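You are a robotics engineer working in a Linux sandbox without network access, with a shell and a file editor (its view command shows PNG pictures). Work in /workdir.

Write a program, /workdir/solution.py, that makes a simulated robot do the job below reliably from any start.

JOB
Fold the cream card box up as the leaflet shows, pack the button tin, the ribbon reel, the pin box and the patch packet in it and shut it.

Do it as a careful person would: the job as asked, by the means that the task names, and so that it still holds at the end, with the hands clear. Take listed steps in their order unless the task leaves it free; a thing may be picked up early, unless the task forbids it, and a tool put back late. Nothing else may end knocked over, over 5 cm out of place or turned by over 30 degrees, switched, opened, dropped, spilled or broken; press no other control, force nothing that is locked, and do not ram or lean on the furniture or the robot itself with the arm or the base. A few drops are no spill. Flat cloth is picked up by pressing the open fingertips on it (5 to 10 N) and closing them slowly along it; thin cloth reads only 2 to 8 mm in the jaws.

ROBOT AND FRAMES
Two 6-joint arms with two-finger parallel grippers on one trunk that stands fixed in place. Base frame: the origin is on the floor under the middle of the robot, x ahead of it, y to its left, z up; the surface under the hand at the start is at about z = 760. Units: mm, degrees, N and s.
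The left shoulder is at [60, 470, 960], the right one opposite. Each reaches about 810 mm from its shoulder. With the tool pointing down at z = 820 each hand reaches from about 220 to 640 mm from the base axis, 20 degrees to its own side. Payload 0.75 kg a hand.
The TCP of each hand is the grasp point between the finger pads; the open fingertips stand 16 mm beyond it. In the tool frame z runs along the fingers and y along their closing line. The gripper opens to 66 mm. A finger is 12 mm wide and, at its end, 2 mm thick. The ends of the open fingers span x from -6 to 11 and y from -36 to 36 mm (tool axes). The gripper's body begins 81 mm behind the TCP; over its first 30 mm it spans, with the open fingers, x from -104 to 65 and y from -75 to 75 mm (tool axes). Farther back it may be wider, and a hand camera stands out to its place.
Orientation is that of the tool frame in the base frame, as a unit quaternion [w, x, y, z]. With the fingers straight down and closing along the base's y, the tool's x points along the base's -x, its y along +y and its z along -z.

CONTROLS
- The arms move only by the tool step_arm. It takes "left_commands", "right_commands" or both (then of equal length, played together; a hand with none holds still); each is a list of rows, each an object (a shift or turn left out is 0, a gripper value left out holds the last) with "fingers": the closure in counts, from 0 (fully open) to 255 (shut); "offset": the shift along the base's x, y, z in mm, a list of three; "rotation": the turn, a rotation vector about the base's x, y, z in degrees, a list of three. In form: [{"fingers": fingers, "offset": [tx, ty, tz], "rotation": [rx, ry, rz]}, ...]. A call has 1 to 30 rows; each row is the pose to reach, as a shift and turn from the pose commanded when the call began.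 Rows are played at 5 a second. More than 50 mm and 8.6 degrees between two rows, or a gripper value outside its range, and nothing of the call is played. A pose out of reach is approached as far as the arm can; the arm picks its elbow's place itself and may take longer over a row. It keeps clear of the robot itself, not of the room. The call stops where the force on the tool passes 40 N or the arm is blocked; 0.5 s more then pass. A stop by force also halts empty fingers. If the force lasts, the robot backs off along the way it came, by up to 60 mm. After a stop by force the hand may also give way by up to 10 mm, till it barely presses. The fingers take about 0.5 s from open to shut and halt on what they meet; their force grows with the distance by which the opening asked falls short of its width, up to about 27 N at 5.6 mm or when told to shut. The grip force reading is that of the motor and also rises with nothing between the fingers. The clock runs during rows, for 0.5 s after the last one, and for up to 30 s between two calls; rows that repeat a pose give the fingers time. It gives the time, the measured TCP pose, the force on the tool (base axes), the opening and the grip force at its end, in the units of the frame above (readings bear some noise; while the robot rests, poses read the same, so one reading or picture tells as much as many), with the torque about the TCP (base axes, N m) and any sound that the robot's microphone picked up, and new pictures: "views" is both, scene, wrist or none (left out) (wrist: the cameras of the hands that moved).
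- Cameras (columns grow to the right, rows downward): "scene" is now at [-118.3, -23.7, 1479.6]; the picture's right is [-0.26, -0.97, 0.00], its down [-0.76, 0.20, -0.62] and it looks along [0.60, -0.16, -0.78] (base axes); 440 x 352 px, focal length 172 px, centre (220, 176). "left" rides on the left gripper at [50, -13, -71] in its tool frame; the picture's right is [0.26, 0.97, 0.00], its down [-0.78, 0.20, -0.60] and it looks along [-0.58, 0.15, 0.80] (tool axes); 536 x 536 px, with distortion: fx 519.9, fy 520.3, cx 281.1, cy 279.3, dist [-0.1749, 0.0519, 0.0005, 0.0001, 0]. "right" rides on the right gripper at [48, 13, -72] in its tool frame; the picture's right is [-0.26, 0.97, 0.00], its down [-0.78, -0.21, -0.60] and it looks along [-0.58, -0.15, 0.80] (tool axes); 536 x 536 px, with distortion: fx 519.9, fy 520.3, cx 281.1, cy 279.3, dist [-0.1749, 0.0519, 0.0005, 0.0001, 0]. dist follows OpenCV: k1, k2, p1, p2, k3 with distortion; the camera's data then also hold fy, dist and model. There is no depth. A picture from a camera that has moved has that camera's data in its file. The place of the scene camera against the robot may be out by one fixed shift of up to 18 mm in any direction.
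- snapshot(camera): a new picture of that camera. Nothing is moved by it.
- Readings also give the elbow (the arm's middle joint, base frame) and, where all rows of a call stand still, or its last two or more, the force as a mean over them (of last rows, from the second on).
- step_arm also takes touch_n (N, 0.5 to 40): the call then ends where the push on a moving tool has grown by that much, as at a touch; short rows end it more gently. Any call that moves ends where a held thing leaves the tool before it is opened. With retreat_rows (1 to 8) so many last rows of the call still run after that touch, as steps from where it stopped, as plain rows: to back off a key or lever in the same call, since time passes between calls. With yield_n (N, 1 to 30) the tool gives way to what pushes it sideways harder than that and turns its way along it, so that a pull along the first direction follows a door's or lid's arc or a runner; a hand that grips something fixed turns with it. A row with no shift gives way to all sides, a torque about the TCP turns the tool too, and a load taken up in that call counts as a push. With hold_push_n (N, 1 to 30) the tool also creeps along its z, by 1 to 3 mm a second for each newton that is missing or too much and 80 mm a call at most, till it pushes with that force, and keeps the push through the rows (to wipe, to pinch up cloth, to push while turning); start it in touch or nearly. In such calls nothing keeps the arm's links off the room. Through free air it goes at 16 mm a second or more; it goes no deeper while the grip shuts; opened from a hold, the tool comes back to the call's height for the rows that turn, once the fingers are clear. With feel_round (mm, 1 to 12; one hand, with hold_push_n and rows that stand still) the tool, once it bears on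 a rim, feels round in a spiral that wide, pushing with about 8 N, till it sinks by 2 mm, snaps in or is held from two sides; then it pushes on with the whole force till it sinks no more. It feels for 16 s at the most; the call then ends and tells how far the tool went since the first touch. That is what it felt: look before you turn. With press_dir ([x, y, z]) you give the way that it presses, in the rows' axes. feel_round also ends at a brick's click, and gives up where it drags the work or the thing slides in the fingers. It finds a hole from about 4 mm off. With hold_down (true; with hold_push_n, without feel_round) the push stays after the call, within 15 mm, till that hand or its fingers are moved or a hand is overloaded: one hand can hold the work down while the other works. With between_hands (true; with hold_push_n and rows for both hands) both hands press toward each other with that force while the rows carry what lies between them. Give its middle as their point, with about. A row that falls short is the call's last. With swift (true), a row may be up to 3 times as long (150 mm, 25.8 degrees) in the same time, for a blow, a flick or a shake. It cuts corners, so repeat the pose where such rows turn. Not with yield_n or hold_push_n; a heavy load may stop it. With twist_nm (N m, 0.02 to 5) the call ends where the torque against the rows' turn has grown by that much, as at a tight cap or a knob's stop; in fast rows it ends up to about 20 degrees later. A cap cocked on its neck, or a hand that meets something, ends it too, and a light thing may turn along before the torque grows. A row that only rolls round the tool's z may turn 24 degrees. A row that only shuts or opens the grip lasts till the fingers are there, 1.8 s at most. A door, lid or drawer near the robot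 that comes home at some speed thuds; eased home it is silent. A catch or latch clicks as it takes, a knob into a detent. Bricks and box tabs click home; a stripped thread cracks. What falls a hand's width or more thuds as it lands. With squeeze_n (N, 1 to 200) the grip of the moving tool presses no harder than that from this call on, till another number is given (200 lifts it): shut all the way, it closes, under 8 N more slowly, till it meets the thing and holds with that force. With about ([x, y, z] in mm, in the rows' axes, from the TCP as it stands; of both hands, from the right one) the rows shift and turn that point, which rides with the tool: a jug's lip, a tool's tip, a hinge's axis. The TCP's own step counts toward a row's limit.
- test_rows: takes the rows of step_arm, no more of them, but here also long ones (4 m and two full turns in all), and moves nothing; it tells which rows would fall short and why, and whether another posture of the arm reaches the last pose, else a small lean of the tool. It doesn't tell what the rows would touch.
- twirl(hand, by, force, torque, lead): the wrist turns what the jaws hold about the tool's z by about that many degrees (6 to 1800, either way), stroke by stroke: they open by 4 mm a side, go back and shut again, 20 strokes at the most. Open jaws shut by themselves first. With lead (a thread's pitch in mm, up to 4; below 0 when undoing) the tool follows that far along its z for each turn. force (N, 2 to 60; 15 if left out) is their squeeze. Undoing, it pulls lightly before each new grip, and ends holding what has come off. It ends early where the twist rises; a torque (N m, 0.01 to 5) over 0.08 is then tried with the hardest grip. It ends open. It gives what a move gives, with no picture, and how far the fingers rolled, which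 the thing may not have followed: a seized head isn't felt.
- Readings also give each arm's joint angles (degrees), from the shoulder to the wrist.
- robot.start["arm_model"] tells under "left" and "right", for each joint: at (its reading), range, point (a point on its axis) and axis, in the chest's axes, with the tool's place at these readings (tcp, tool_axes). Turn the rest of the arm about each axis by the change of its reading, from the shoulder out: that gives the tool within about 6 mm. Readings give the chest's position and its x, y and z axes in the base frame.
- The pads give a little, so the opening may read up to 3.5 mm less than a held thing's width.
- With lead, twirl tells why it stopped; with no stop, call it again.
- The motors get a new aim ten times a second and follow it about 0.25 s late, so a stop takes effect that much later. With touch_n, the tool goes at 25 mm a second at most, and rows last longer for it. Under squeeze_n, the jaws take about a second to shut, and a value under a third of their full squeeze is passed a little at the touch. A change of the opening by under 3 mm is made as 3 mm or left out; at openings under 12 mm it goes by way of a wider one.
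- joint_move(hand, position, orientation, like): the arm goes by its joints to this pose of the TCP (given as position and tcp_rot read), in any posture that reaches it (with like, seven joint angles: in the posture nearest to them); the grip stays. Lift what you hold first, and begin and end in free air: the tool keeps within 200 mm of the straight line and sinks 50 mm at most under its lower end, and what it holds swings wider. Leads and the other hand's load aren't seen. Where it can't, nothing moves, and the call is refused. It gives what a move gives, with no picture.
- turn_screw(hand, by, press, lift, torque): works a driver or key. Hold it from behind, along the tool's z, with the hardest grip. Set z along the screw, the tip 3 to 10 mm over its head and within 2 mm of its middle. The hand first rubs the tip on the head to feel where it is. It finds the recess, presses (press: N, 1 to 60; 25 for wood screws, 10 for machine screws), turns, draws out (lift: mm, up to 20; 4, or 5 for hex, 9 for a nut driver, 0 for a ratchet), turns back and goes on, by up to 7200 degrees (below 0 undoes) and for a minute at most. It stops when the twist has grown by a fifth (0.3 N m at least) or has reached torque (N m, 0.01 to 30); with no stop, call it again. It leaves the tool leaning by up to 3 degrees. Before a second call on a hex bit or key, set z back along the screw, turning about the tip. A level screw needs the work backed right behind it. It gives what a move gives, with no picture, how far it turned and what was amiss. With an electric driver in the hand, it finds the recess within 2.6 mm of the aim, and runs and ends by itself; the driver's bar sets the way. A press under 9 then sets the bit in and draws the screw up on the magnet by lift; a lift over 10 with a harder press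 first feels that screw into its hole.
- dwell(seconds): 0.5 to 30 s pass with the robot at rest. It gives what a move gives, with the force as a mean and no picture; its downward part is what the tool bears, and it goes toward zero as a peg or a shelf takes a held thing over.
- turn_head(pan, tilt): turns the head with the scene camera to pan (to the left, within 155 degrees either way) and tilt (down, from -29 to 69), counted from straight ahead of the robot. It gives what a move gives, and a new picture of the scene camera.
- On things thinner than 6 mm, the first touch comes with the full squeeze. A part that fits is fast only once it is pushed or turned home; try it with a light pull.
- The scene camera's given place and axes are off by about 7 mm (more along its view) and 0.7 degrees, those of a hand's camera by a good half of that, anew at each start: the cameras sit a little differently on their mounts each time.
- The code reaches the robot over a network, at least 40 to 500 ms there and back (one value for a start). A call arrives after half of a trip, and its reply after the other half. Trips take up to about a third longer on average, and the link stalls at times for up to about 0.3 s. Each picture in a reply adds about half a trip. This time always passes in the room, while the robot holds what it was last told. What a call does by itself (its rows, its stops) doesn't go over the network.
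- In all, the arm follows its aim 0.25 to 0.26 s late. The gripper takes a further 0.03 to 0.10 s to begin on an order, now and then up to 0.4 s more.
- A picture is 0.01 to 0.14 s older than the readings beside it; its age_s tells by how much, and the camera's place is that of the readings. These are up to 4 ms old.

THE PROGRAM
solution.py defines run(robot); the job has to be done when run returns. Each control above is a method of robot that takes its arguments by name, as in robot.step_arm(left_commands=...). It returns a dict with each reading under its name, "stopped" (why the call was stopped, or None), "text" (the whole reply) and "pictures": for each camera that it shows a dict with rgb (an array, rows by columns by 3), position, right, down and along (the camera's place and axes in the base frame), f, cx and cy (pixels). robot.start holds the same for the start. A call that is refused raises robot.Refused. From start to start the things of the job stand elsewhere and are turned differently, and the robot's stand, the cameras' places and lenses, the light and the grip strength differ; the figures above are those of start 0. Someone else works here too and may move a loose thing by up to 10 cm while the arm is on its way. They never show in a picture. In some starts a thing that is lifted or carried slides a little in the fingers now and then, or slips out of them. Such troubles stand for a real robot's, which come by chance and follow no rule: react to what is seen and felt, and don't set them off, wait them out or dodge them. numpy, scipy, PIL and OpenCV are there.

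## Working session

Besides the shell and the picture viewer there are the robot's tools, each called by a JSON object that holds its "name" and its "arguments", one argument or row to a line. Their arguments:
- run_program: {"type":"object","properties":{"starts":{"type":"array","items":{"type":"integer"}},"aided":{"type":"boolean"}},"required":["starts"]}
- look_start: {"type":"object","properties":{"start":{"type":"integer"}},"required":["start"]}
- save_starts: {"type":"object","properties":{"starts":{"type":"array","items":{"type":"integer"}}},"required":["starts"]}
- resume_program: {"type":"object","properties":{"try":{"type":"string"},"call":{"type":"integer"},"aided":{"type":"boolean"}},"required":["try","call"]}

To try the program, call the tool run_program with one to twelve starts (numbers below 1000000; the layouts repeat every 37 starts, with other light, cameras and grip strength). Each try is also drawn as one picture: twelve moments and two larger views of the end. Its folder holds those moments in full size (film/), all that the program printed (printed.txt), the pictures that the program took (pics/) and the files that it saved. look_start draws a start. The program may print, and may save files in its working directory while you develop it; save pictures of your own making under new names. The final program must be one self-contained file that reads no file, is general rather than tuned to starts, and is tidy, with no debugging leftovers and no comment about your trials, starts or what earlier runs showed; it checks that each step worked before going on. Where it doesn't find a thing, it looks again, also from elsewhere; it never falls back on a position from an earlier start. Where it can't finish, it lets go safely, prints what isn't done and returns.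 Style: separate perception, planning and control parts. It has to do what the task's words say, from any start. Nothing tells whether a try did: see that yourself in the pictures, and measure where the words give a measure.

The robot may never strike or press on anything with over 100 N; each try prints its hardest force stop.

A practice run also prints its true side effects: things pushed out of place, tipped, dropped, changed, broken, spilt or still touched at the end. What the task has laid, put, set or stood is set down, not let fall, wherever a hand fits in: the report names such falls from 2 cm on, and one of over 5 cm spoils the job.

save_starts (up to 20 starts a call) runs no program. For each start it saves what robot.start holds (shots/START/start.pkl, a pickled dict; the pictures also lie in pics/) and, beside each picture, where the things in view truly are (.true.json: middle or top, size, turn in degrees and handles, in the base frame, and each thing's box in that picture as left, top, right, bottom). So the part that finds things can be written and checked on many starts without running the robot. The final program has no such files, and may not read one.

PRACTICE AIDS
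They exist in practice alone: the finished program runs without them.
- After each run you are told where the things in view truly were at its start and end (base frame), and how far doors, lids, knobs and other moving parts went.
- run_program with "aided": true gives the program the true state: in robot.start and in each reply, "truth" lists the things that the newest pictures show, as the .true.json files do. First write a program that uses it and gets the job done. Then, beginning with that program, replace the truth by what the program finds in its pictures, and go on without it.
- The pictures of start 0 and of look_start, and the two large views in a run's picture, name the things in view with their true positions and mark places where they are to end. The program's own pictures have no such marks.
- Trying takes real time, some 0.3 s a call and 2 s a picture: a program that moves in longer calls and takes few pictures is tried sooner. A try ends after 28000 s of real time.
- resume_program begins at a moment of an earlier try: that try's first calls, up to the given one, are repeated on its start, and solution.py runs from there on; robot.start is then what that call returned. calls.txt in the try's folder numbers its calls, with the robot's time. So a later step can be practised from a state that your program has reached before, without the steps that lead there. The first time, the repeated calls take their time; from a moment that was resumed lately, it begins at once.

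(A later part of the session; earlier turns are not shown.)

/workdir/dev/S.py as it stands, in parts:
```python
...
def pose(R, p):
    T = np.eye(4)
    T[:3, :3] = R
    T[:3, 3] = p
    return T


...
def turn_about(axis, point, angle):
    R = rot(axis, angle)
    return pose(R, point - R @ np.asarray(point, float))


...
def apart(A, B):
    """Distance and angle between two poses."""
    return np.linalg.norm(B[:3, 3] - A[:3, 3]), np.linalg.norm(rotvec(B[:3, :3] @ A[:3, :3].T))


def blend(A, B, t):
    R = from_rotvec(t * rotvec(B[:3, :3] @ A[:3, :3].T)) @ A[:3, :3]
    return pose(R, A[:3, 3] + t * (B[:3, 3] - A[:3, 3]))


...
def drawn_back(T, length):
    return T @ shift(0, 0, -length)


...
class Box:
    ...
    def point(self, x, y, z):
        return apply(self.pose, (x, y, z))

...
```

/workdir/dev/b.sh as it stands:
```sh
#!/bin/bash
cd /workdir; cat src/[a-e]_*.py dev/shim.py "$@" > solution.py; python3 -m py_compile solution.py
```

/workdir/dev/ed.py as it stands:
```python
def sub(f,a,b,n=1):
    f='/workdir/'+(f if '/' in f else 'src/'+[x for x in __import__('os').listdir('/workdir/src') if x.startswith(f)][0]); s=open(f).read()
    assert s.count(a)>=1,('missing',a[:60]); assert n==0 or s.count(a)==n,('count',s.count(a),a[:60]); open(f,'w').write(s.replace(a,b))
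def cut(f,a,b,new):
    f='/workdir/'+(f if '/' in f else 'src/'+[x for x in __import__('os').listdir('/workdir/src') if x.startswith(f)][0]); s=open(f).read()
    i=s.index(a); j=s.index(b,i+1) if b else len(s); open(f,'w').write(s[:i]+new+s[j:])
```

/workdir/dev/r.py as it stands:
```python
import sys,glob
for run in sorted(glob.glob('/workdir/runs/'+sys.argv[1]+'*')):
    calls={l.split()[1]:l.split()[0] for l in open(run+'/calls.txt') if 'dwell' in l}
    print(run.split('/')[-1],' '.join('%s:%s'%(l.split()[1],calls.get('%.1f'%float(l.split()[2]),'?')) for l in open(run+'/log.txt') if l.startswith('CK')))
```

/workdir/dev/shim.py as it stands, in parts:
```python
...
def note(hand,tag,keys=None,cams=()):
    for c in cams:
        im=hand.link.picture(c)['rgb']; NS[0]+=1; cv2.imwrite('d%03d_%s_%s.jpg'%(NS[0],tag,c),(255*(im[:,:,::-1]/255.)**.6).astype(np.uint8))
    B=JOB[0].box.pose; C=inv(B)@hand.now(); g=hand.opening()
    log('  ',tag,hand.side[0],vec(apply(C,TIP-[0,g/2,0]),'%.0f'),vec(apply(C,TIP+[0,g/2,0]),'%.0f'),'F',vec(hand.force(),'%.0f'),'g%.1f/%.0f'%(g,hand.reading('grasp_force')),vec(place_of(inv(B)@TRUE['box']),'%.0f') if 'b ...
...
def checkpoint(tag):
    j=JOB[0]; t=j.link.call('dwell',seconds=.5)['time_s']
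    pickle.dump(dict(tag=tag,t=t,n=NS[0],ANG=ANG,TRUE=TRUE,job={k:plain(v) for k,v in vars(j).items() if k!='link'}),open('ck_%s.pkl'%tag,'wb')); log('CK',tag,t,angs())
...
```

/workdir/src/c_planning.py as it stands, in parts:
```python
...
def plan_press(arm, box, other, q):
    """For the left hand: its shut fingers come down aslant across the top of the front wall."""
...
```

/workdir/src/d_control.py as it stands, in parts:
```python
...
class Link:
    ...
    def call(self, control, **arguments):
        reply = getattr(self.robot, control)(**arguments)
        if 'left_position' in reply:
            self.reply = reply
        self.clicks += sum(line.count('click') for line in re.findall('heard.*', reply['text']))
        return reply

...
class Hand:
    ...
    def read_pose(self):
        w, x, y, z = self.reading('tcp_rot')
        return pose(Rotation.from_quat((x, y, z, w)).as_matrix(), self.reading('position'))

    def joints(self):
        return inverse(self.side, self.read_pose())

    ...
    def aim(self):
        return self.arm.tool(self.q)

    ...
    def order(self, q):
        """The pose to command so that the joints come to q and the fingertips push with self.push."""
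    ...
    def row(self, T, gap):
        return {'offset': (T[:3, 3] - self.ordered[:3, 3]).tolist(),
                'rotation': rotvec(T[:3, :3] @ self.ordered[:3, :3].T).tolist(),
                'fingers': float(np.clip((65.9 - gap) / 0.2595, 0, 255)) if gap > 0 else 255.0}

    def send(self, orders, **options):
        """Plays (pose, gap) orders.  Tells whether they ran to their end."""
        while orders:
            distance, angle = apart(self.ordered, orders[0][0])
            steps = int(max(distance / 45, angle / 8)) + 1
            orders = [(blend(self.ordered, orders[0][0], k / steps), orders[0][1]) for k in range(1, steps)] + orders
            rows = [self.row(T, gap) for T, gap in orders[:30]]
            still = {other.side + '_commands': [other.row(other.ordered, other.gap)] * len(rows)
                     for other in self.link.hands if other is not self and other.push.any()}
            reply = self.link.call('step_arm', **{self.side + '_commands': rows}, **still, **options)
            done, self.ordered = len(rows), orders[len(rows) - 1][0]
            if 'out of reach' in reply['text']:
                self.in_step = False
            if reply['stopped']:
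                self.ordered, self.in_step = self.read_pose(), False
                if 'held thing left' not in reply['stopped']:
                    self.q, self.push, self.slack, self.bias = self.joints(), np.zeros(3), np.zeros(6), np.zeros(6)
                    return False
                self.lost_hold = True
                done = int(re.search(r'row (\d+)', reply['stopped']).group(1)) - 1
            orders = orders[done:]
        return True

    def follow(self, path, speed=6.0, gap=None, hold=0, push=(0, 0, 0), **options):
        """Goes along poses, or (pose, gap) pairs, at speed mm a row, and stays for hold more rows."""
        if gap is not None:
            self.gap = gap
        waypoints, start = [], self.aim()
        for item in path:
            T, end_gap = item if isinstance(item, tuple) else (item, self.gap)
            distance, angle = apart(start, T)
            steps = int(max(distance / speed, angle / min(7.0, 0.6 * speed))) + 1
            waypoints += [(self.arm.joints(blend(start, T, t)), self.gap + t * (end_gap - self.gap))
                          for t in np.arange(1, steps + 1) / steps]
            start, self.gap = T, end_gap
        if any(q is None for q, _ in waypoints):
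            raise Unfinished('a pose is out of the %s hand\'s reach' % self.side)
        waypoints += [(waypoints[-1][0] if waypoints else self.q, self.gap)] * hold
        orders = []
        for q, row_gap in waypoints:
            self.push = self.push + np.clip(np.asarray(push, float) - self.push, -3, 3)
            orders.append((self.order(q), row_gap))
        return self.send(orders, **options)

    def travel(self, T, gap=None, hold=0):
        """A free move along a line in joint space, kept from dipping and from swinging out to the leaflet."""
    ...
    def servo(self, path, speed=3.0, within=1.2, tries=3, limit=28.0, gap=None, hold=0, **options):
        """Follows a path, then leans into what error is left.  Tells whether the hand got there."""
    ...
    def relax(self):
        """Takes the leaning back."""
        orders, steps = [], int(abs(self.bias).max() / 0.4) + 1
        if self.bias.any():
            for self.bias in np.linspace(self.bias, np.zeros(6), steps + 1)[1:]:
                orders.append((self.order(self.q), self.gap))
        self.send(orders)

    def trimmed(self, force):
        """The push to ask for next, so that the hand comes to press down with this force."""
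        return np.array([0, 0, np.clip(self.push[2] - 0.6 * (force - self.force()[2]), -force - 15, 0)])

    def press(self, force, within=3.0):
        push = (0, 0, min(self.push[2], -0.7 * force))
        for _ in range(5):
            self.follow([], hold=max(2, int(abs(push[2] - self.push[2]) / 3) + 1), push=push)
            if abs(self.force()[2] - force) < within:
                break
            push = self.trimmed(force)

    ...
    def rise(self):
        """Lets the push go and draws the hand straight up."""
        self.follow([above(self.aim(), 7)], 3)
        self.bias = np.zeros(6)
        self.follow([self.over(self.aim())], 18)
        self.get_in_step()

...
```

```bash
cd /workdir; cut -c1-150 runs/068_start12/log.txt
```

```text
RESUME /workdir/runs/067_start12/ck_crease_front.pkl
 t832 r v51 [410 -236 -0] [7 -4 -0] 0.75/346 front=39(-11 0.7) top=7(+72 0.8) inner=70(-70 0.8)
 t853 r v52 [411 -237 0] [9 -5 -1] 0.70/316 front=39(-11 0.5) top=7(+75 0.7) inner=70(-70 0.7)
 t870 r v53 [411 -237 0] [7 -4 -1] 0.73/370 front=39(-11 0.6) top=7(+73 0.8) inner=70(-70 0.8)
CK anchored 886.8 inner=70 fe-=80 top=7 front=39 fe+=77 s-=84 s+=82 be-=76 be+=76
   s5 l [-68 124 15] [-54 81 63] F [-1 1 4] g66.0/0 [-7 4 1] inner=102 fe-=82 top=9 front=52 fe+=87 s-=82 s+=81
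   s3 l [-67 92 45] [-53 49 93] F [2 1 1] g66.0/0 [-7 4 1] inner=79 fe-=94 top=7 front=91 fe+=93 s-=80 s+=78
   s2 l [-67 95 23] [-56 59 63] F [-2 6 3] g54.8/1 [-7 4 1] inner=85 fe-=88 top=8 front=85 fe+=88 s-=80 s+=78
   s3 l [-67 92 21] [-55 55 60] F [-2 10 9] g55.2/2 [-7 4 1] inner=84 fe-=92 top=7 front=91 fe+=91 s-=80 s+=78
   s6 l [-67 91 21] [-55 54 56] F [-6 14 11] g52.4/5 [-7 3 1] inner=90 fe-=92 top=8 front=91 fe+=91 s-=80 s+=79
   s6 l [-67 91 18] [-57 54 50] F [3 -4 2] g50.0/2 [-7 1 2] inner=100 fe-=90 top=9 front=89 fe+=90 s-=81 s+=81
   s8 l [-68 90 19] [-59 56 47] F [0 2 8] g45.6/2 [-8 3 3] inner=104 fe-=91 top=10 front=90 fe+=91 s-=82 s+=82
   p-7 r [30 -63 12] [30 3 12] F [0 1 -1] g65.8/0 [-8 3 3] inner=105 fe-=91 top=11 front=91 fe+=91 s-=82 s+=82
   s6 r [62 46 74] [63 103 74] F [2 1 1] g56.8/0 [-8 3 3] inner=111 fe-=91 top=12 front=90 fe+=90 s-=83 s+=83
   s2 r [57 42 52] [57 99 52] F [2 2 0] g56.8/0 [-8 3 3] inner=112 fe-=91 top=12 front=90 fe+=90 s-=83 s+=83
   s2 r [57 44 42] [57 98 42] F [1 1 2] g53.8/0 [-8 3 3] inner=112 fe-=91 top=12 front=90 fe+=90 s-=83 s+=83
   s2 r [56 49 32] [56 95 32] F [-0 -0 3] g46.8/0 [-9 3 2] inner=113 fe-=91 top=12 front=90 fe+=90 s-=83 s+=83
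   s2 r [58 58 22] [58 95 22] F [3 2 10] g36.8/3 [-7 4 3] inner=119 fe-=91 top=22 front=90 fe+=90 s-=85 s+=85
   s8 r [54 63 11] [53 94 11] F [-4 -2 -1] g30.8/3 [-10 3 3] inner=126 fe-=91 top=25 front=90 fe+=90 s-=87 s+=87
   s4 r [56 71 11] [56 94 11] F [-3 -2 -1] g23.2/5 [-8 4 2] inner=124 fe-=91 top=37 front=90 fe+=90 s-=87 s+=87
   s2 r [58 80 18] [58 93 18] F [-5 -4 0] g13.2/11 [-6 4 2] inner=124 fe-=91 top=49 front=90 fe+=90 s-=87 s+=87
CK swung 950.1 inner=122 fe-=91 top=53 front=90 fe+=90 s-=88 s+=88 be-=76 be+=76
   s3 l [-52 79 62] [-52 79 62] F [-2 3 2] g0.0/4 [-6 5 1] inner=121 fe-=91 top=54 front=90 fe+=90 s-=88 s+=88
   p-11 l [-51 77 59] [-51 77 59] F [-1 0 15] g0.0/4 [-6 5 1] inner=120 fe-=91 top=56 front=90 fe+=90 s-=88 s+=88
   p-17 l [-50 78 58] [-50 78 58] F [-0 -1 18] g0.0/5 [-6 5 1] inner=120 fe-=91 top=56 front=90 fe+=90 s-=88 s+=88
   p-21 l [-49 79 57] [-49 79 57] F [0 -3 19] g0.0/4 [-6 5 1] inner=120 fe-=91 top=56 front=90 fe+=90 s-=88 s+=88
   p-23 l [-48 80 57] [-48 80 57] F [2 -2 21] g0.0/4 [-7 4 1] inner=122 fe-=91 top=58 front=91 fe+=90 s-=88 s+=88
   p-23 l [-49 79 56] [-49 79 56] F [1 -0 1] g0.0/5 [-7 8 1] inner=121 fe-=91 top=52 front=90 fe+=90 s-=88 s+=88
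   p-40 l [-49 83 56] [-49 83 56] F [3 -7 13] g0.0/5 [-7 8 -0] inner=120 fe-=91 top=54 front=90 fe+=90 s-=88 s+=88
   p-43 l [-49 84 56] [-49 84 56] F [3 -7 15] g0.0/4 [-7 8 -0] inner=120 fe-=91 top=55 front=90 fe+=90 s-=88 s+=88
   p-43 l [-49 84 56] [-49 84 56] F [3 -6 15] g0.0/5 [-8 8 -0] inner=120 fe-=91 top=55 front=90 fe+=90 s-=88 s+=88
   p-43 l [-49 84 56] [-49 84 56] F [2 -6 15] g0.0/4 [-8 8 -0] inner=120 fe-=91 top=55 front=90 fe+=90 s-=88 s+=88
   p-43 l [-49 84 56] [-49 84 56] F [2 -4 16] g0.0/4 [-8 9 -0] inner=115 fe-=91 top=55 front=90 fe+=90 s-=88 s+=88
   p-45 l [-50 85 56] [-50 85 56] F [1 -5 17] g0.0/5 [-8 9 -0] inner=115 fe-=91 top=55 front=90 fe+=90 s-=88 s+=88
   p-45 l [-50 85 56] [-50 85 56] F [2 -5 17] g0.0/4 [-8 9 -0] inner=115 fe-=91 top=55 front=90 fe+=90 s-=88 s+=88
   p-45 l [-50 85 56] [-50 85 56] F [2 -4 18] g0.0/5 [-8 9 -0] inner=115 fe-=91 top=55 front=90 fe+=90 s-=88 s+=88
   p-45 l [-50 85 56] [-50 85 56] F [2 -4 17] g0.0/5 [-8 9 -0] inner=115 fe-=91 top=55 front=90 fe+=90 s-=88 s+=88
   p-45 l [-50 85 56] [-50 85 56] F [2 -4 18] g0.0/5 [-8 9 -0] inner=112 fe-=91 top=56 front=89 fe+=90 s-=88 s+=88
   p-48 l [-50 86 55] [-50 86 55] F [3 -6 20] g0.0/5 [-8 10 -0] inner=111 fe-=91 top=56 front=89 fe+=90 s-=88 s+=88
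   p-48 l [-50 86 55] [-50 86 55] F [2 -6 20] g0.0/5 [-8 10 -0] inner=110 fe-=91 top=57 front=89 fe+=90 s-=88 s+=88
   p-48 l [-50 86 55] [-50 86 55] F [2 -6 20] g0.0/4 [-8 10 -0] inner=109 fe-=91 top=58 front=89 fe+=90 s-=88 s+=88
   p-48 l [-50 86 55] [-50 86 55] F [2 -5 21] g0.0/4 [-8 10 -0] inner=109 fe-=91 top=58 front=89 fe+=90 s-=88 s+=88
   p-39 l [-50 86 56] [-50 86 56] F [-1 3 8] g0.0/4 [-9 10 -0] inner=85 fe-=91 top=51 front=87 fe+=90 s-=87 s+=86
   p-27 l [-56 78 100] [-56 78 100] F [1 -1 -2] g0.0/4 [-9 14 -0] inner=79 fe-=91 top=33 front=51 fe+=90 s-=84 s+=83
0
 t1026 r v94(x3) [402 -228 -1] [0 -5 -1] 0.65/291 s+=83(+9 0.5) fe+=81(+9 0.0) fe-=82(+8 0.0) be+=76(-5 0.5) front=51(+46 0.3) top=33(+57 0.0) inner=7
CK tuck_front 1029.8 inner=79 fe-=82 top=33 front=51 fe+=81 s-=84 s+=83 be-=76 be+=76
END 1029.8 inner=79 fe-=82 top=33 front=51 fe+=81 s-=84 s+=83 be-=76 be+=76
```

```bash
cd /workdir; python3 dev/r.py 068; ls runs/068_start12 | head -20; grep -n "" runs/068_start12/calls.txt | sed -n 560,590p | cut -c1-260
```

```text
068_start12 anchored:484 swung:546 tuck_front:618
calls.txt
ck_anchored.pkl
ck_swung.pkl
ck_tuck_front.pkl
d054_s5_scene.jpg
d055_s3_scene.jpg
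d056_s2_scene.jpg
d057_s3_scene.jpg
d058_s6_scene.jpg
d059_s6_scene.jpg
d060_s8_scene.jpg
d061_p-7_right.jpg
d062_s6_right.jpg
d063_s2_right.jpg
d064_s2_right.jpg
d065_s2_right.jpg
d066_s2_right.jpg
d067_s8_right.jpg
d068_s4_right.jpg
d069_s2_right.jpg
560:560 968.2 s step_arm
561:561 968.3 s snapshot
562:562 969.4 s step_arm
563:563 969.4 s snapshot
564:564 970.6 s step_arm
565:565 970.7 s snapshot
566:566 971.8 s step_arm
567:567 973.6 s step_arm
568:568 974.6 s step_arm
569:569 974.6 s snapshot
570:570 976.5 s step_arm
571:571 976.6 s snapshot
572:572 977.6 s step_arm
573:573 977.7 s snapshot
574:574 978.7 s step_arm
575:575 978.8 s snapshot
576:576 979.8 s step_arm
577:577 979.9 s snapshot
578:578 981.5 s step_arm
579:579 982.5 s step_arm
580:580 982.6 s snapshot
581:581 983.6 s step_arm
582:582 983.7 s snapshot
583:583 984.7 s step_arm
584:584 984.8 s snapshot
585:585 985.8 s step_arm
586:586 985.9 s snapshot
587:587 986.9 s step_arm
588:588 987.0 s snapshot
589:589 988.4 s step_arm
590:590 989.4 s step_arm
```

```bash
cd /workdir/dev; cat > p1.py <<'E'
from ed import *
cut('d','    def send(self','    def follow(self','''    def send(self, orders, **options):
        """Plays (pose, gap) orders, while another hand keeps up its push.  Tells whether they ran to their end."""
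        while orders:
            distance, angle = apart(self.ordered, orders[0][0])
            steps = int(max(distance / 45, angle / 8)) + 1
            orders = [(blend(self.ordered, orders[0][0], k / steps), orders[0][1]) for k in range(1, steps)] + orders
            played = {self: orders[:30]}
            played.update({other: [(other.order(other.q), other.gap)] * len(played[self])
                           for other in self.link.hands if other is not self and other.push.any()})
            reply = self.link.call('step_arm', **options, **{
                hand.side + '_commands': [hand.row(*order) for order in rows] for hand, rows in played.items()})
            done = len(played[self])
            if 'out of reach' in reply['text']:
                self.in_step = False
            for hand, rows in played.items():
                hand.ordered = hand.read_pose() if reply['stopped'] else rows[-1][0]
                hand.in_step &= not reply['stopped']
            if reply['stopped'] and 'held thing left' not in reply['stopped']:
                for hand in played:
                    hand.q, hand.push, hand.slack, hand.bias = hand.joints(), np.zeros(3), np.zeros(6), np.zeros(6)
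                return False
            if reply['stopped']:
                self.lost_hold = True
                done = int(re.search(r'row (\\d+)', reply['stopped']).group(1)) - 1
            orders = orders[done:]
        return True

''')
sub('d','''return np.array([0, 0, np.clip(self.push[2]''','''return np.array([*self.push[:2], np.clip(self.push[2]''')
sub('d','''    def press(self, force, within=3.0):
        push = (0, 0, min(''','''    def press(self, force, within=3.0, aside=(0, 0)):
        push = (*aside, min(''')
E
python3 p1.py; cd ..; cat > dev/x1.py <<'E'
def extra(job):
    OPT['keys']=['side-','side+','front ear-','front ear+','front','top','inner']; OPT['trace']=1
    n=globals()['note']
    globals()['note']=lambda h,t,keys=None,cams=(): n(h,t,keys,('right',))
    L,R=job.left,job.right; B=job.box
    press=plan_press(L.arm,B,R.aim(),L.q)
    L.relax(); L.follow([drawn_back(L.aim(),70)],8); L.travel(press[0],0.); L.servo(press[1:2],5,tries=2); L.follow(press[2:],2)
    inw=-B.pose[:2,1]
    for f in (14,20,25,29):
        L.press(f,aside=0.4*f*inw)
    checkpoint('pressed')
    T=R.aim(); P=B.point(58,94,19)
    for a in (6,12,18):
        R.follow([turn_about(B.pose[:3,0],P,a)@T],2,gap=9+0.6*a,squeeze_n=15); note(R,'roll%d'%a); note(L,'')
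        if job.link.clicks: break
    for g in (22,26,34):
        R.follow([],gap=g,hold=2); note(R,'open'); note(L,'')
    R.relax(); R.rise(); L.rise(); note(R,'end')
E
dev/b.sh dev/x1.py
```

```text
(no output)
```

{"name": "resume_program", "arguments": {
  "try": "068_start12",
  "call": 546,
  "aided": true
}}

```text
start 12: the program ran to its end; ended at 1000 s after 63 calls; force stops 0; side effects: none; picture: runs/069_start12/film.png
truly, at the start (base frame, mm): cream card box middle [510.0, -403.0, 761.0], turned -179.0 degrees; button tin middle [482.0, -32.0, 774.0], turned 145.0 degrees; cream card box inside top [510.0, -404.0, 763.0], turned -179.0 degrees; ribbon reel middle [461.0, 87.0, 774.0], turned 145.0 degrees; pin box middle [412.0, 17.0, 773.0], turned 145.0 degrees; patch packet middle [531.0, 38.0, 774.0], turned 145.0 degrees; cream card box right front ear middle [386.0, -286.0, 761.0], turned to -0.0 degrees (shut 90.0, open 0.0); cream card box right side middle [388.0, -404.0, 761.0], turned to 0.0 degrees (shut 90.0, open 0.0); wooden tray middle [472.0, 28.0, 766.0], turned 145.0 degrees; cream card box front wall middle [508.0, -285.0, 761.0], turned to -0.0 degrees (shut 90.0, open 0.0); cream card box wall top middle [508.0, -256.0, 761.0], turned to 0.0 degrees (shut 90.0, open 0.0); cream card box inner wall middle [508.0, -228.0, 761.0], turned to 0.0 degrees (shut 90.0, open 0.0); cream card box right back ear middle [389.0, -521.0, 761.0], turned to 0.0 degrees (shut 90.0, open 0.0); blue shorts middle [419.0, 291.0, 791.0], its own corners (two of the hem, then the upper outer ends) [[370.0, 307.0, 761.0], [412.0, 191.0, 761.0], [453.0, 240.0, 761.0], [450.0, 285.0, 761.0]], the middle of its top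 edge [512.0, 321.0, 765.0], 26% lying open; cream card box back wall middle [511.0, -520.0, 761.0], turned to -0.0 degrees (shut 90.0, open 0.0); cream card box left front ear middle [630.0, -284.0, 761.0], turned to -0.0 degrees (shut 90.0, open 0.0)
truly, at the end (base frame, mm): cream card box middle [398.0, -217.0, 761.0], turned -179.0 degrees; button tin middle [482.0, -32.0, 774.0], turned 145.0 degrees; cream card box inside top [398.0, -219.0, 763.0], turned -179.0 degrees; ribbon reel middle [461.0, 87.0, 774.0], turned 145.0 degrees; pin box middle [412.0, 17.0, 773.0], turned 145.0 degrees; patch packet middle [531.0, 38.0, 774.0], turned 145.0 degrees; cream card box inner wall middle [397.0, -118.0, 814.0], turned to 76.7 degrees (shut 90.0, open 0.0); cream card box wall top middle [397.0, -93.0, 805.0], turned to 38.1 degrees (shut 90.0, open 0.0); cream card box front wall middle [397.0, -109.0, 781.0], turned to 51.0 degrees (shut 90.0, open 0.0); cream card box right side middle [299.0, -218.0, 787.0], turned to 84.9 degrees (shut 90.0, open 0.0); cream card box left front ear middle [467.0, -125.0, 790.0], turned to 83.1 degrees (shut 90.0, open 0.0); cream card box left side middle [497.0, -216.0, 787.0], turned to 84.9 degrees (shut 90.0, open 0.0); cream card box left back ear middle [470.0, -311.0, 789.0], turned to 76.3 degrees (shut 90.0, open 0.0); wooden tray middle [472.0, 28.0, 766.0], turned 145.0 degrees; cream card box back wall middle [399.0, -334.0, 762.0], turned to 0.3 degrees (shut 90.0, open 0.0); cream card box lid middle [400.0, -446.0, 762.0], turned to -0.4 degrees (shut 90.0, open 0.0)
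truly, parts that move: cream card box right front ear turns from 90 (shut) to 0 (open) degrees: -0 at the start, -0 to 94.1 on the way, 83.2 at the end; cream card box right side turns from 90 (shut) to 0 (open) degrees: 0 at the start, 0 to 89.5 on the way, 84.9 at the end; cream card box front wall turns from 90 (shut) to 0 (open) degrees: -0 at the start, -0 to 91.1 on the way, 51 at the end; cream card box wall top turns from 90 (shut) to 0 (open) degrees: 0 at the start, 0 to 70.3 on the way, 38.1 at the end; cream card box inner wall turns from 90 (shut) to 0 (open) degrees: 0 at the start, 0 to 126.7 on the way, 76.7 at the end; cream card box right back ear turns from 90 (shut) to 0 (open) degrees: 0 at the start, 0 to 75.9 on the way, 75.7 at the end; cream card box back wall turns from 90 (shut) to 0 (open) degrees: -0 at the start, -2.2 to 1 on the way, 0.3 at the end; cream card box left front ear turns from 90 (shut) to 0 (open) degrees: -0 at the start, -0 to 93.4 on the way, 83.1 at the end
```

```bash
cd /workdir; cut -c1-150 runs/069_start12/log.txt
```

```text
RESUME /workdir/runs/068_start12/ck_swung.pkl
   s4 l [-52 79 61] [-52 79 61] F [1 -2 1] g0.0/5 [-5 5 2] fe-=90 fe+=90 front=90 inner=121 top=54 s-=88 s+=88
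   p-10 l [-49 78 58] [-49 78 58] F [0 0 4] g0.0/4 [-5 5 2] fe-=90 fe+=90 front=90 inner=120 top=56 s-=88 s+=88
   p-16 l [-49 79 59] [-49 79 59] F [-1 2 7] g0.0/5 [-6 5 2] fe-=90 fe+=90 front=90 inner=120 top=56 s-=88 s+=88
   p-20 l [-49 78 58] [-49 78 58] F [2 -5 12] g0.0/4 [-6 5 2] fe-=90 fe+=90 front=90 inner=120 top=56 s-=88 s+=88
   p-20 l [-49 78 58] [-49 78 58] F [2 -3 12] g0.0/4 [-6 6 2] fe-=90 fe+=90 front=90 inner=120 top=56 s-=88 s+=88
   p-24 l [-49 79 58] [-49 79 58] F [3 -4 15] g0.0/4 [-6 6 2] fe-=90 fe+=90 front=90 inner=120 top=56 s-=88 s+=88
   p-28 l [-49 79 58] [-49 79 58] F [3 -5 18] g0.0/4 [-6 6 2] fe-=90 fe+=90 front=90 inner=120 top=56 s-=88 s+=88
   p-28 l [-48 79 57] [-48 79 57] F [3 -3 16] g0.0/4 [-6 6 2] fe-=90 fe+=90 front=90 inner=120 top=56 s-=88 s+=88
   p-33 l [-47 80 57] [-47 80 57] F [4 -4 20] g0.0/5 [-6 6 2] fe-=90 fe+=90 front=90 inner=119 top=56 s-=88 s+=88
   p-36 l [-47 80 57] [-47 80 57] F [4 -6 23] g0.0/5 [-7 6 2] fe-=90 fe+=90 front=90 inner=119 top=57 s-=88 s+=88
   p-36 l [-47 80 57] [-47 80 57] F [3 -4 22] g0.0/5 [-7 6 2] fe-=90 fe+=90 front=90 inner=118 top=57 s-=88 s+=88
   p-40 l [-48 80 56] [-48 80 56] F [3 -4 26] g0.0/4 [-7 6 2] fe-=90 fe+=90 front=90 inner=108 top=68 s-=88 s+=88
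   p-42 l [-48 81 56] [-48 81 56] F [4 -8 28] g0.0/4 [-7 6 2] fe-=90 fe+=90 front=90 inner=108 top=70 s-=88 s+=88
CK pressed 979.9 fe-=90 fe+=90 front=90 inner=107 top=70 s-=88 s+=88 be-=76 be+=76 back=-2
   roll6 r [57 86 17] [57 99 19] F [6 6 -4] g12.4/6 [-8 6 1] fe-=90 fe+=90 front=90 inner=107 top=70 s-=88 s+=88
    l [-48 81 55] [-48 81 55] F [5 -10 25] g0.0/5 [-8 6 1] fe-=90 fe+=90 front=90 inner=107 top=70 s-=88 s+=88
   roll12 r [60 86 20] [60 102 24] F [5 5 -2] g16.6/1 [-8 7 1] fe-=90 fe+=90 front=90 inner=107 top=70 s-=88 s+=88
    l [-48 81 55] [-48 81 55] F [4 -6 27] g0.0/4 [-8 7 1] fe-=90 fe+=90 front=90 inner=107 top=70 s-=88 s+=88
   roll18 r [59 86 19] [59 104 26] F [5 4 -1] g19.8/1 [-8 7 1] fe-=90 fe+=90 front=90 inner=107 top=70 s-=88 s+=88
    l [-48 81 55] [-48 81 55] F [3 -7 28] g0.0/4 [-8 7 1] fe-=90 fe+=90 front=90 inner=107 top=70 s-=88 s+=88
   open r [59 85 19] [59 106 27] F [0 0 0] g22.8/0 [-9 7 1] fe-=90 fe+=90 front=90 inner=107 top=70 s-=88 s+=88
    l [-49 81 55] [-49 81 55] F [3 -5 28] g0.0/5 [-9 7 1] fe-=90 fe+=90 front=90 inner=107 top=70 s-=88 s+=88
   open r [58 83 18] [58 107 26] F [0 0 -0] g25.8/0 [-9 7 1] fe-=90 fe+=90 front=90 inner=107 top=70 s-=88 s+=88
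    l [-49 81 55] [-49 81 55] F [2 -4 28] g0.0/5 [-9 7 1] fe-=90 fe+=90 front=90 inner=107 top=70 s-=88 s+=88
   open r [59 79 16] [59 111 27] F [1 1 -0] g33.8/0 [-9 7 1] fe-=90 fe+=90 front=90 inner=107 top=70 s-=88 s+=88
    l [-49 81 55] [-49 81 55] F [3 -4 28] g0.0/4 [-9 7 1] fe-=90 fe+=90 front=90 inner=107 top=70 s-=88 s+=88
   p-33 l [-49 85 55] [-49 85 55] F [1 -4 20] g0.0/5 [-9 8 1] fe-=90 fe+=90 front=90 inner=106 top=70 s-=88 s+=88
   p-21 l [-59 91 71] [-59 91 71] F [2 -1 -1] g0.0/5 [-13 20 1] fe-=83 fe+=83 front=51 inner=77 top=38 s-=85 s+=85
   end r [62 73 131] [62 105 142] F [-0 -0 -0] g33.8/0 [-13 20 1] fe-=83 fe+=83 front=51 inner=77 top=38 s-=85 s+=85
END 1000.0 fe-=83 fe+=83 front=51 inner=77 top=38 s-=85 s+=85 be-=76 be+=76
```

```bash
cd /workdir; cat > dev/x1.py <<'E'
def extra(job):
    OPT['keys']=['side-','side+','front ear-','front ear+','front','top','inner']; OPT['trace']=1
    n=globals()['note']
    globals()['note']=lambda h,t,keys=None,cams=(): n(h,t,keys,('right',))
    L,R=job.left,job.right; B=job.box
    for s in (14,20,27,14,7):
        R.follow([],gap=0,hold=4,squeeze_n=s); note(R,'sq%d'%s); note(L,'')
        if job.link.clicks>1: break
    for g in (14,22,34):
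        R.follow([],gap=g,hold=2); note(R,'open'); note(L,'')
    R.relax(); R.rise(); L.rise(); note(R,'end')
E
dev/b.sh dev/x1.py; python3 dev/r.py 069
```

```text
069_start12 pressed:581
```

{"name": "resume_program", "arguments": {
  "try": "069_start12",
  "call": 581,
  "aided": true
}}

```text
start 12: the program ran to its end; ended at 1001 s after 34 calls; force stops 0; side effects: none; picture: runs/070_start12/film.png
truly, at the start (base frame, mm): cream card box middle [510.0, -403.0, 761.0], turned -179.0 degrees; button tin middle [482.0, -32.0, 774.0], turned 145.0 degrees; cream card box inside top [510.0, -404.0, 763.0], turned -179.0 degrees; ribbon reel middle [461.0, 87.0, 774.0], turned 145.0 degrees; pin box middle [412.0, 17.0, 773.0], turned 145.0 degrees; patch packet middle [531.0, 38.0, 774.0], turned 145.0 degrees; cream card box right front ear middle [386.0, -286.0, 761.0], turned to -0.0 degrees (shut 90.0, open 0.0); cream card box right side middle [388.0, -404.0, 761.0], turned to 0.0 degrees (shut 90.0, open 0.0); wooden tray middle [472.0, 28.0, 766.0], turned 145.0 degrees; cream card box front wall middle [508.0, -285.0, 761.0], turned to -0.0 degrees (shut 90.0, open 0.0); cream card box wall top middle [508.0, -256.0, 761.0], turned to 0.0 degrees (shut 90.0, open 0.0); cream card box inner wall middle [508.0, -228.0, 761.0], turned to 0.0 degrees (shut 90.0, open 0.0); cream card box right back ear middle [389.0, -521.0, 761.0], turned to 0.0 degrees (shut 90.0, open 0.0); blue shorts middle [419.0, 291.0, 791.0], its own corners (two of the hem, then the upper outer ends) [[370.0, 307.0, 761.0], [412.0, 191.0, 761.0], [453.0, 240.0, 761.0], [450.0, 285.0, 761.0]], the middle of its top edge [512.0, 321.0, 765.0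], 26% lying open; cream card box back wall middle [511.0, -520.0, 761.0], turned to -0.0 degrees (shut 90.0, open 0.0); cream card box left front ear middle [630.0, -284.0, 761.0], turned to -0.0 degrees (shut 90.0, open 0.0)
truly, at the end (base frame, mm): cream card box middle [396.0, -217.0, 762.0], turned -180.0 degrees; button tin middle [482.0, -32.0, 774.0], turned 145.0 degrees; cream card box inside top [396.0, -218.0, 763.0], turned -180.0 degrees; ribbon reel middle [461.0, 87.0, 774.0], turned 145.0 degrees; patch packet middle [531.0, 38.0, 774.0], turned 145.0 degrees; cream card box wall top middle [396.0, -128.0, 813.0], turned to 81.2 degrees (shut 90.0, open 0.0); cream card box inner wall middle [396.0, -132.0, 788.0], turned to 97.9 degrees (shut 90.0, open 0.0); cream card box front wall middle [396.0, -125.0, 787.0], turned to 89.5 degrees (shut 90.0, open 0.0); cream card box right side middle [299.0, -217.0, 787.0], turned to 88.8 degrees (shut 90.0, open 0.0); cream card box left front ear middle [464.0, -128.0, 788.0], turned to 89.6 degrees (shut 90.0, open 0.0); cream card box left side middle [493.0, -216.0, 787.0], turned to 88.8 degrees (shut 90.0, open 0.0); cream card box right back ear middle [327.0, -312.0, 788.0], turned to 75.7 degrees (shut 90.0, open 0.0); cream card box left back ear middle [466.0, -311.0, 788.0], turned to 76.2 degrees (shut 90.0, open 0.0); wooden tray middle [472.0, 28.0, 766.0], turned 145.0 degrees; cream card box back wall middle [397.0, -334.0, 762.0], turned to 0.5 degrees (shut 90.0, open 0.0); cream card box lid middle [397.0, -446.0, 762.0], turned to -0.6 degrees (shut 90.0, open 0.0)
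truly, parts that move: cream card box right front ear turns from 90 (shut) to 0 (open) degrees: -0 at the start, -0 to -0 on the way, -0 at the end; cream card box right side turns from 90 (shut) to 0 (open) degrees: 0 at the start, 0 to 88.8 on the way, 88.8 at the end; cream card box front wall turns from 90 (shut) to 0 (open) degrees: -0 at the start, -0 to 90.5 on the way, 89.5 at the end; cream card box wall top turns from 90 (shut) to 0 (open) degrees: 0 at the start, 0 to 81.3 on the way, 81.2 at the end; cream card box inner wall turns from 90 (shut) to 0 (open) degrees: 0 at the start, 0 to 122.2 on the way, 97.9 at the end; cream card box right back ear turns from 90 (shut) to 0 (open) degrees: 0 at the start, 0 to 75.7 on the way, 75.7 at the end; cream card box back wall turns from 90 (shut) to 0 (open) degrees: -0 at the start, -2.3 to 1 on the way, 0.5 at the end; cream card box left front ear turns from 90 (shut) to 0 (open) degrees: -0 at the start, -0 to 89.6 on the way, 89.6 at the end
```

```bash
cd /workdir; cut -c1-150 runs/070_start12/log.txt
```

```text
RESUME /workdir/runs/069_start12/ck_pressed.pkl
   sq14 r [57 88 18] [57 97 18] F [2 2 2] g8.8/14 [-8 6 1] top=70 inner=110 front=90 s+=88 s-=88 fe-=90 fe+=90
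    l [-48 81 55] [-48 81 55] F [4 -7 27] g0.0/5 [-8 6 1] top=70 inner=110 front=90 s+=88 s-=88 fe-=90 fe+=90
   sq20 r [57 88 18] [57 97 18] F [0 1 -0] g8.4/23 [-8 6 1] top=70 inner=110 front=90 s+=88 s-=88 fe-=90 fe+=90
    l [-48 81 55] [-48 81 55] F [4 -7 28] g0.0/4 [-8 6 1] top=70 inner=110 front=90 s+=88 s-=88 fe-=90 fe+=90
   sq27 r [57 88 18] [57 97 18] F [-1 1 -1] g8.4/25 [-8 7 1] top=70 inner=110 front=90 s+=88 s-=88 fe-=90 fe+=90
    l [-48 81 55] [-48 81 55] F [4 -6 28] g0.0/4 [-8 7 1] top=70 inner=110 front=90 s+=88 s-=88 fe-=90 fe+=90
   sq14 r [57 88 17] [57 97 17] F [2 2 2] g8.4/25 [-9 7 1] top=70 inner=110 front=90 s+=88 s-=88 fe-=90 fe+=90
    l [-48 81 55] [-48 81 55] F [3 -6 28] g0.0/5 [-9 7 1] top=70 inner=110 front=90 s+=88 s-=88 fe-=90 fe+=90
   sq7 r [57 88 17] [57 97 17] F [2 2 2] g8.4/25 [-9 7 1] top=70 inner=110 front=90 s+=88 s-=88 fe-=90 fe+=90
    l [-48 81 55] [-48 81 55] F [3 -5 28] g0.0/5 [-9 7 1] top=70 inner=110 front=90 s+=88 s-=88 fe-=90 fe+=90
  SOUND heard: click, click
   open r [57 84 18] [57 98 18] F [-1 -1 -0] g14.4/0 [-9 7 1] top=81 inner=98 front=90 s+=89 s-=89 fe-=90 fe+=90
    l [-48 82 54] [-48 82 54] F [3 -5 26] g0.0/4 [-9 7 1] top=81 inner=98 front=90 s+=89 s-=89 fe-=90 fe+=90
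   open r [58 79 18] [57 102 18] F [1 0 0] g22.4/0 [-9 7 1] top=81 inner=98 front=90 s+=89 s-=89 fe-=90 fe+=90
    l [-48 82 54] [-48 82 54] F [3 -5 28] g0.0/4 [-9 7 1] top=81 inner=98 front=90 s+=89 s-=89 fe-=90 fe+=90
   open r [58 73 18] [57 108 18] F [1 0 -0] g34.4/0 [-9 7 1] top=81 inner=98 front=90 s+=89 s-=89 fe-=90 fe+=90
    l [-48 82 54] [-48 82 54] F [3 -4 27] g0.0/4 [-9 7 1] top=81 inner=98 front=90 s+=89 s-=89 fe-=90 fe+=90
   p-33 l [-49 86 54] [-49 86 54] F [3 -6 18] g0.0/5 [-10 8 1] top=81 inner=98 front=90 s+=89 s-=89 fe-=90 fe+=90
   p-21 l [-56 91 72] [-56 91 72] F [1 -1 -2] g0.0/5 [-15 20 -0] top=81 inner=98 front=90 s+=89 s-=89 fe-=90 fe+=90
   end r [59 73 135] [59 108 135] F [2 3 0] g34.4/0 [-15 20 -0] top=81 inner=98 front=90 s+=89 s-=89 fe-=90 fe+=90
END 1000.7 top=81 inner=98 front=90 s+=89 s-=89 be+=76 be-=76 lid=-1 fe-=90 fe+=90
```

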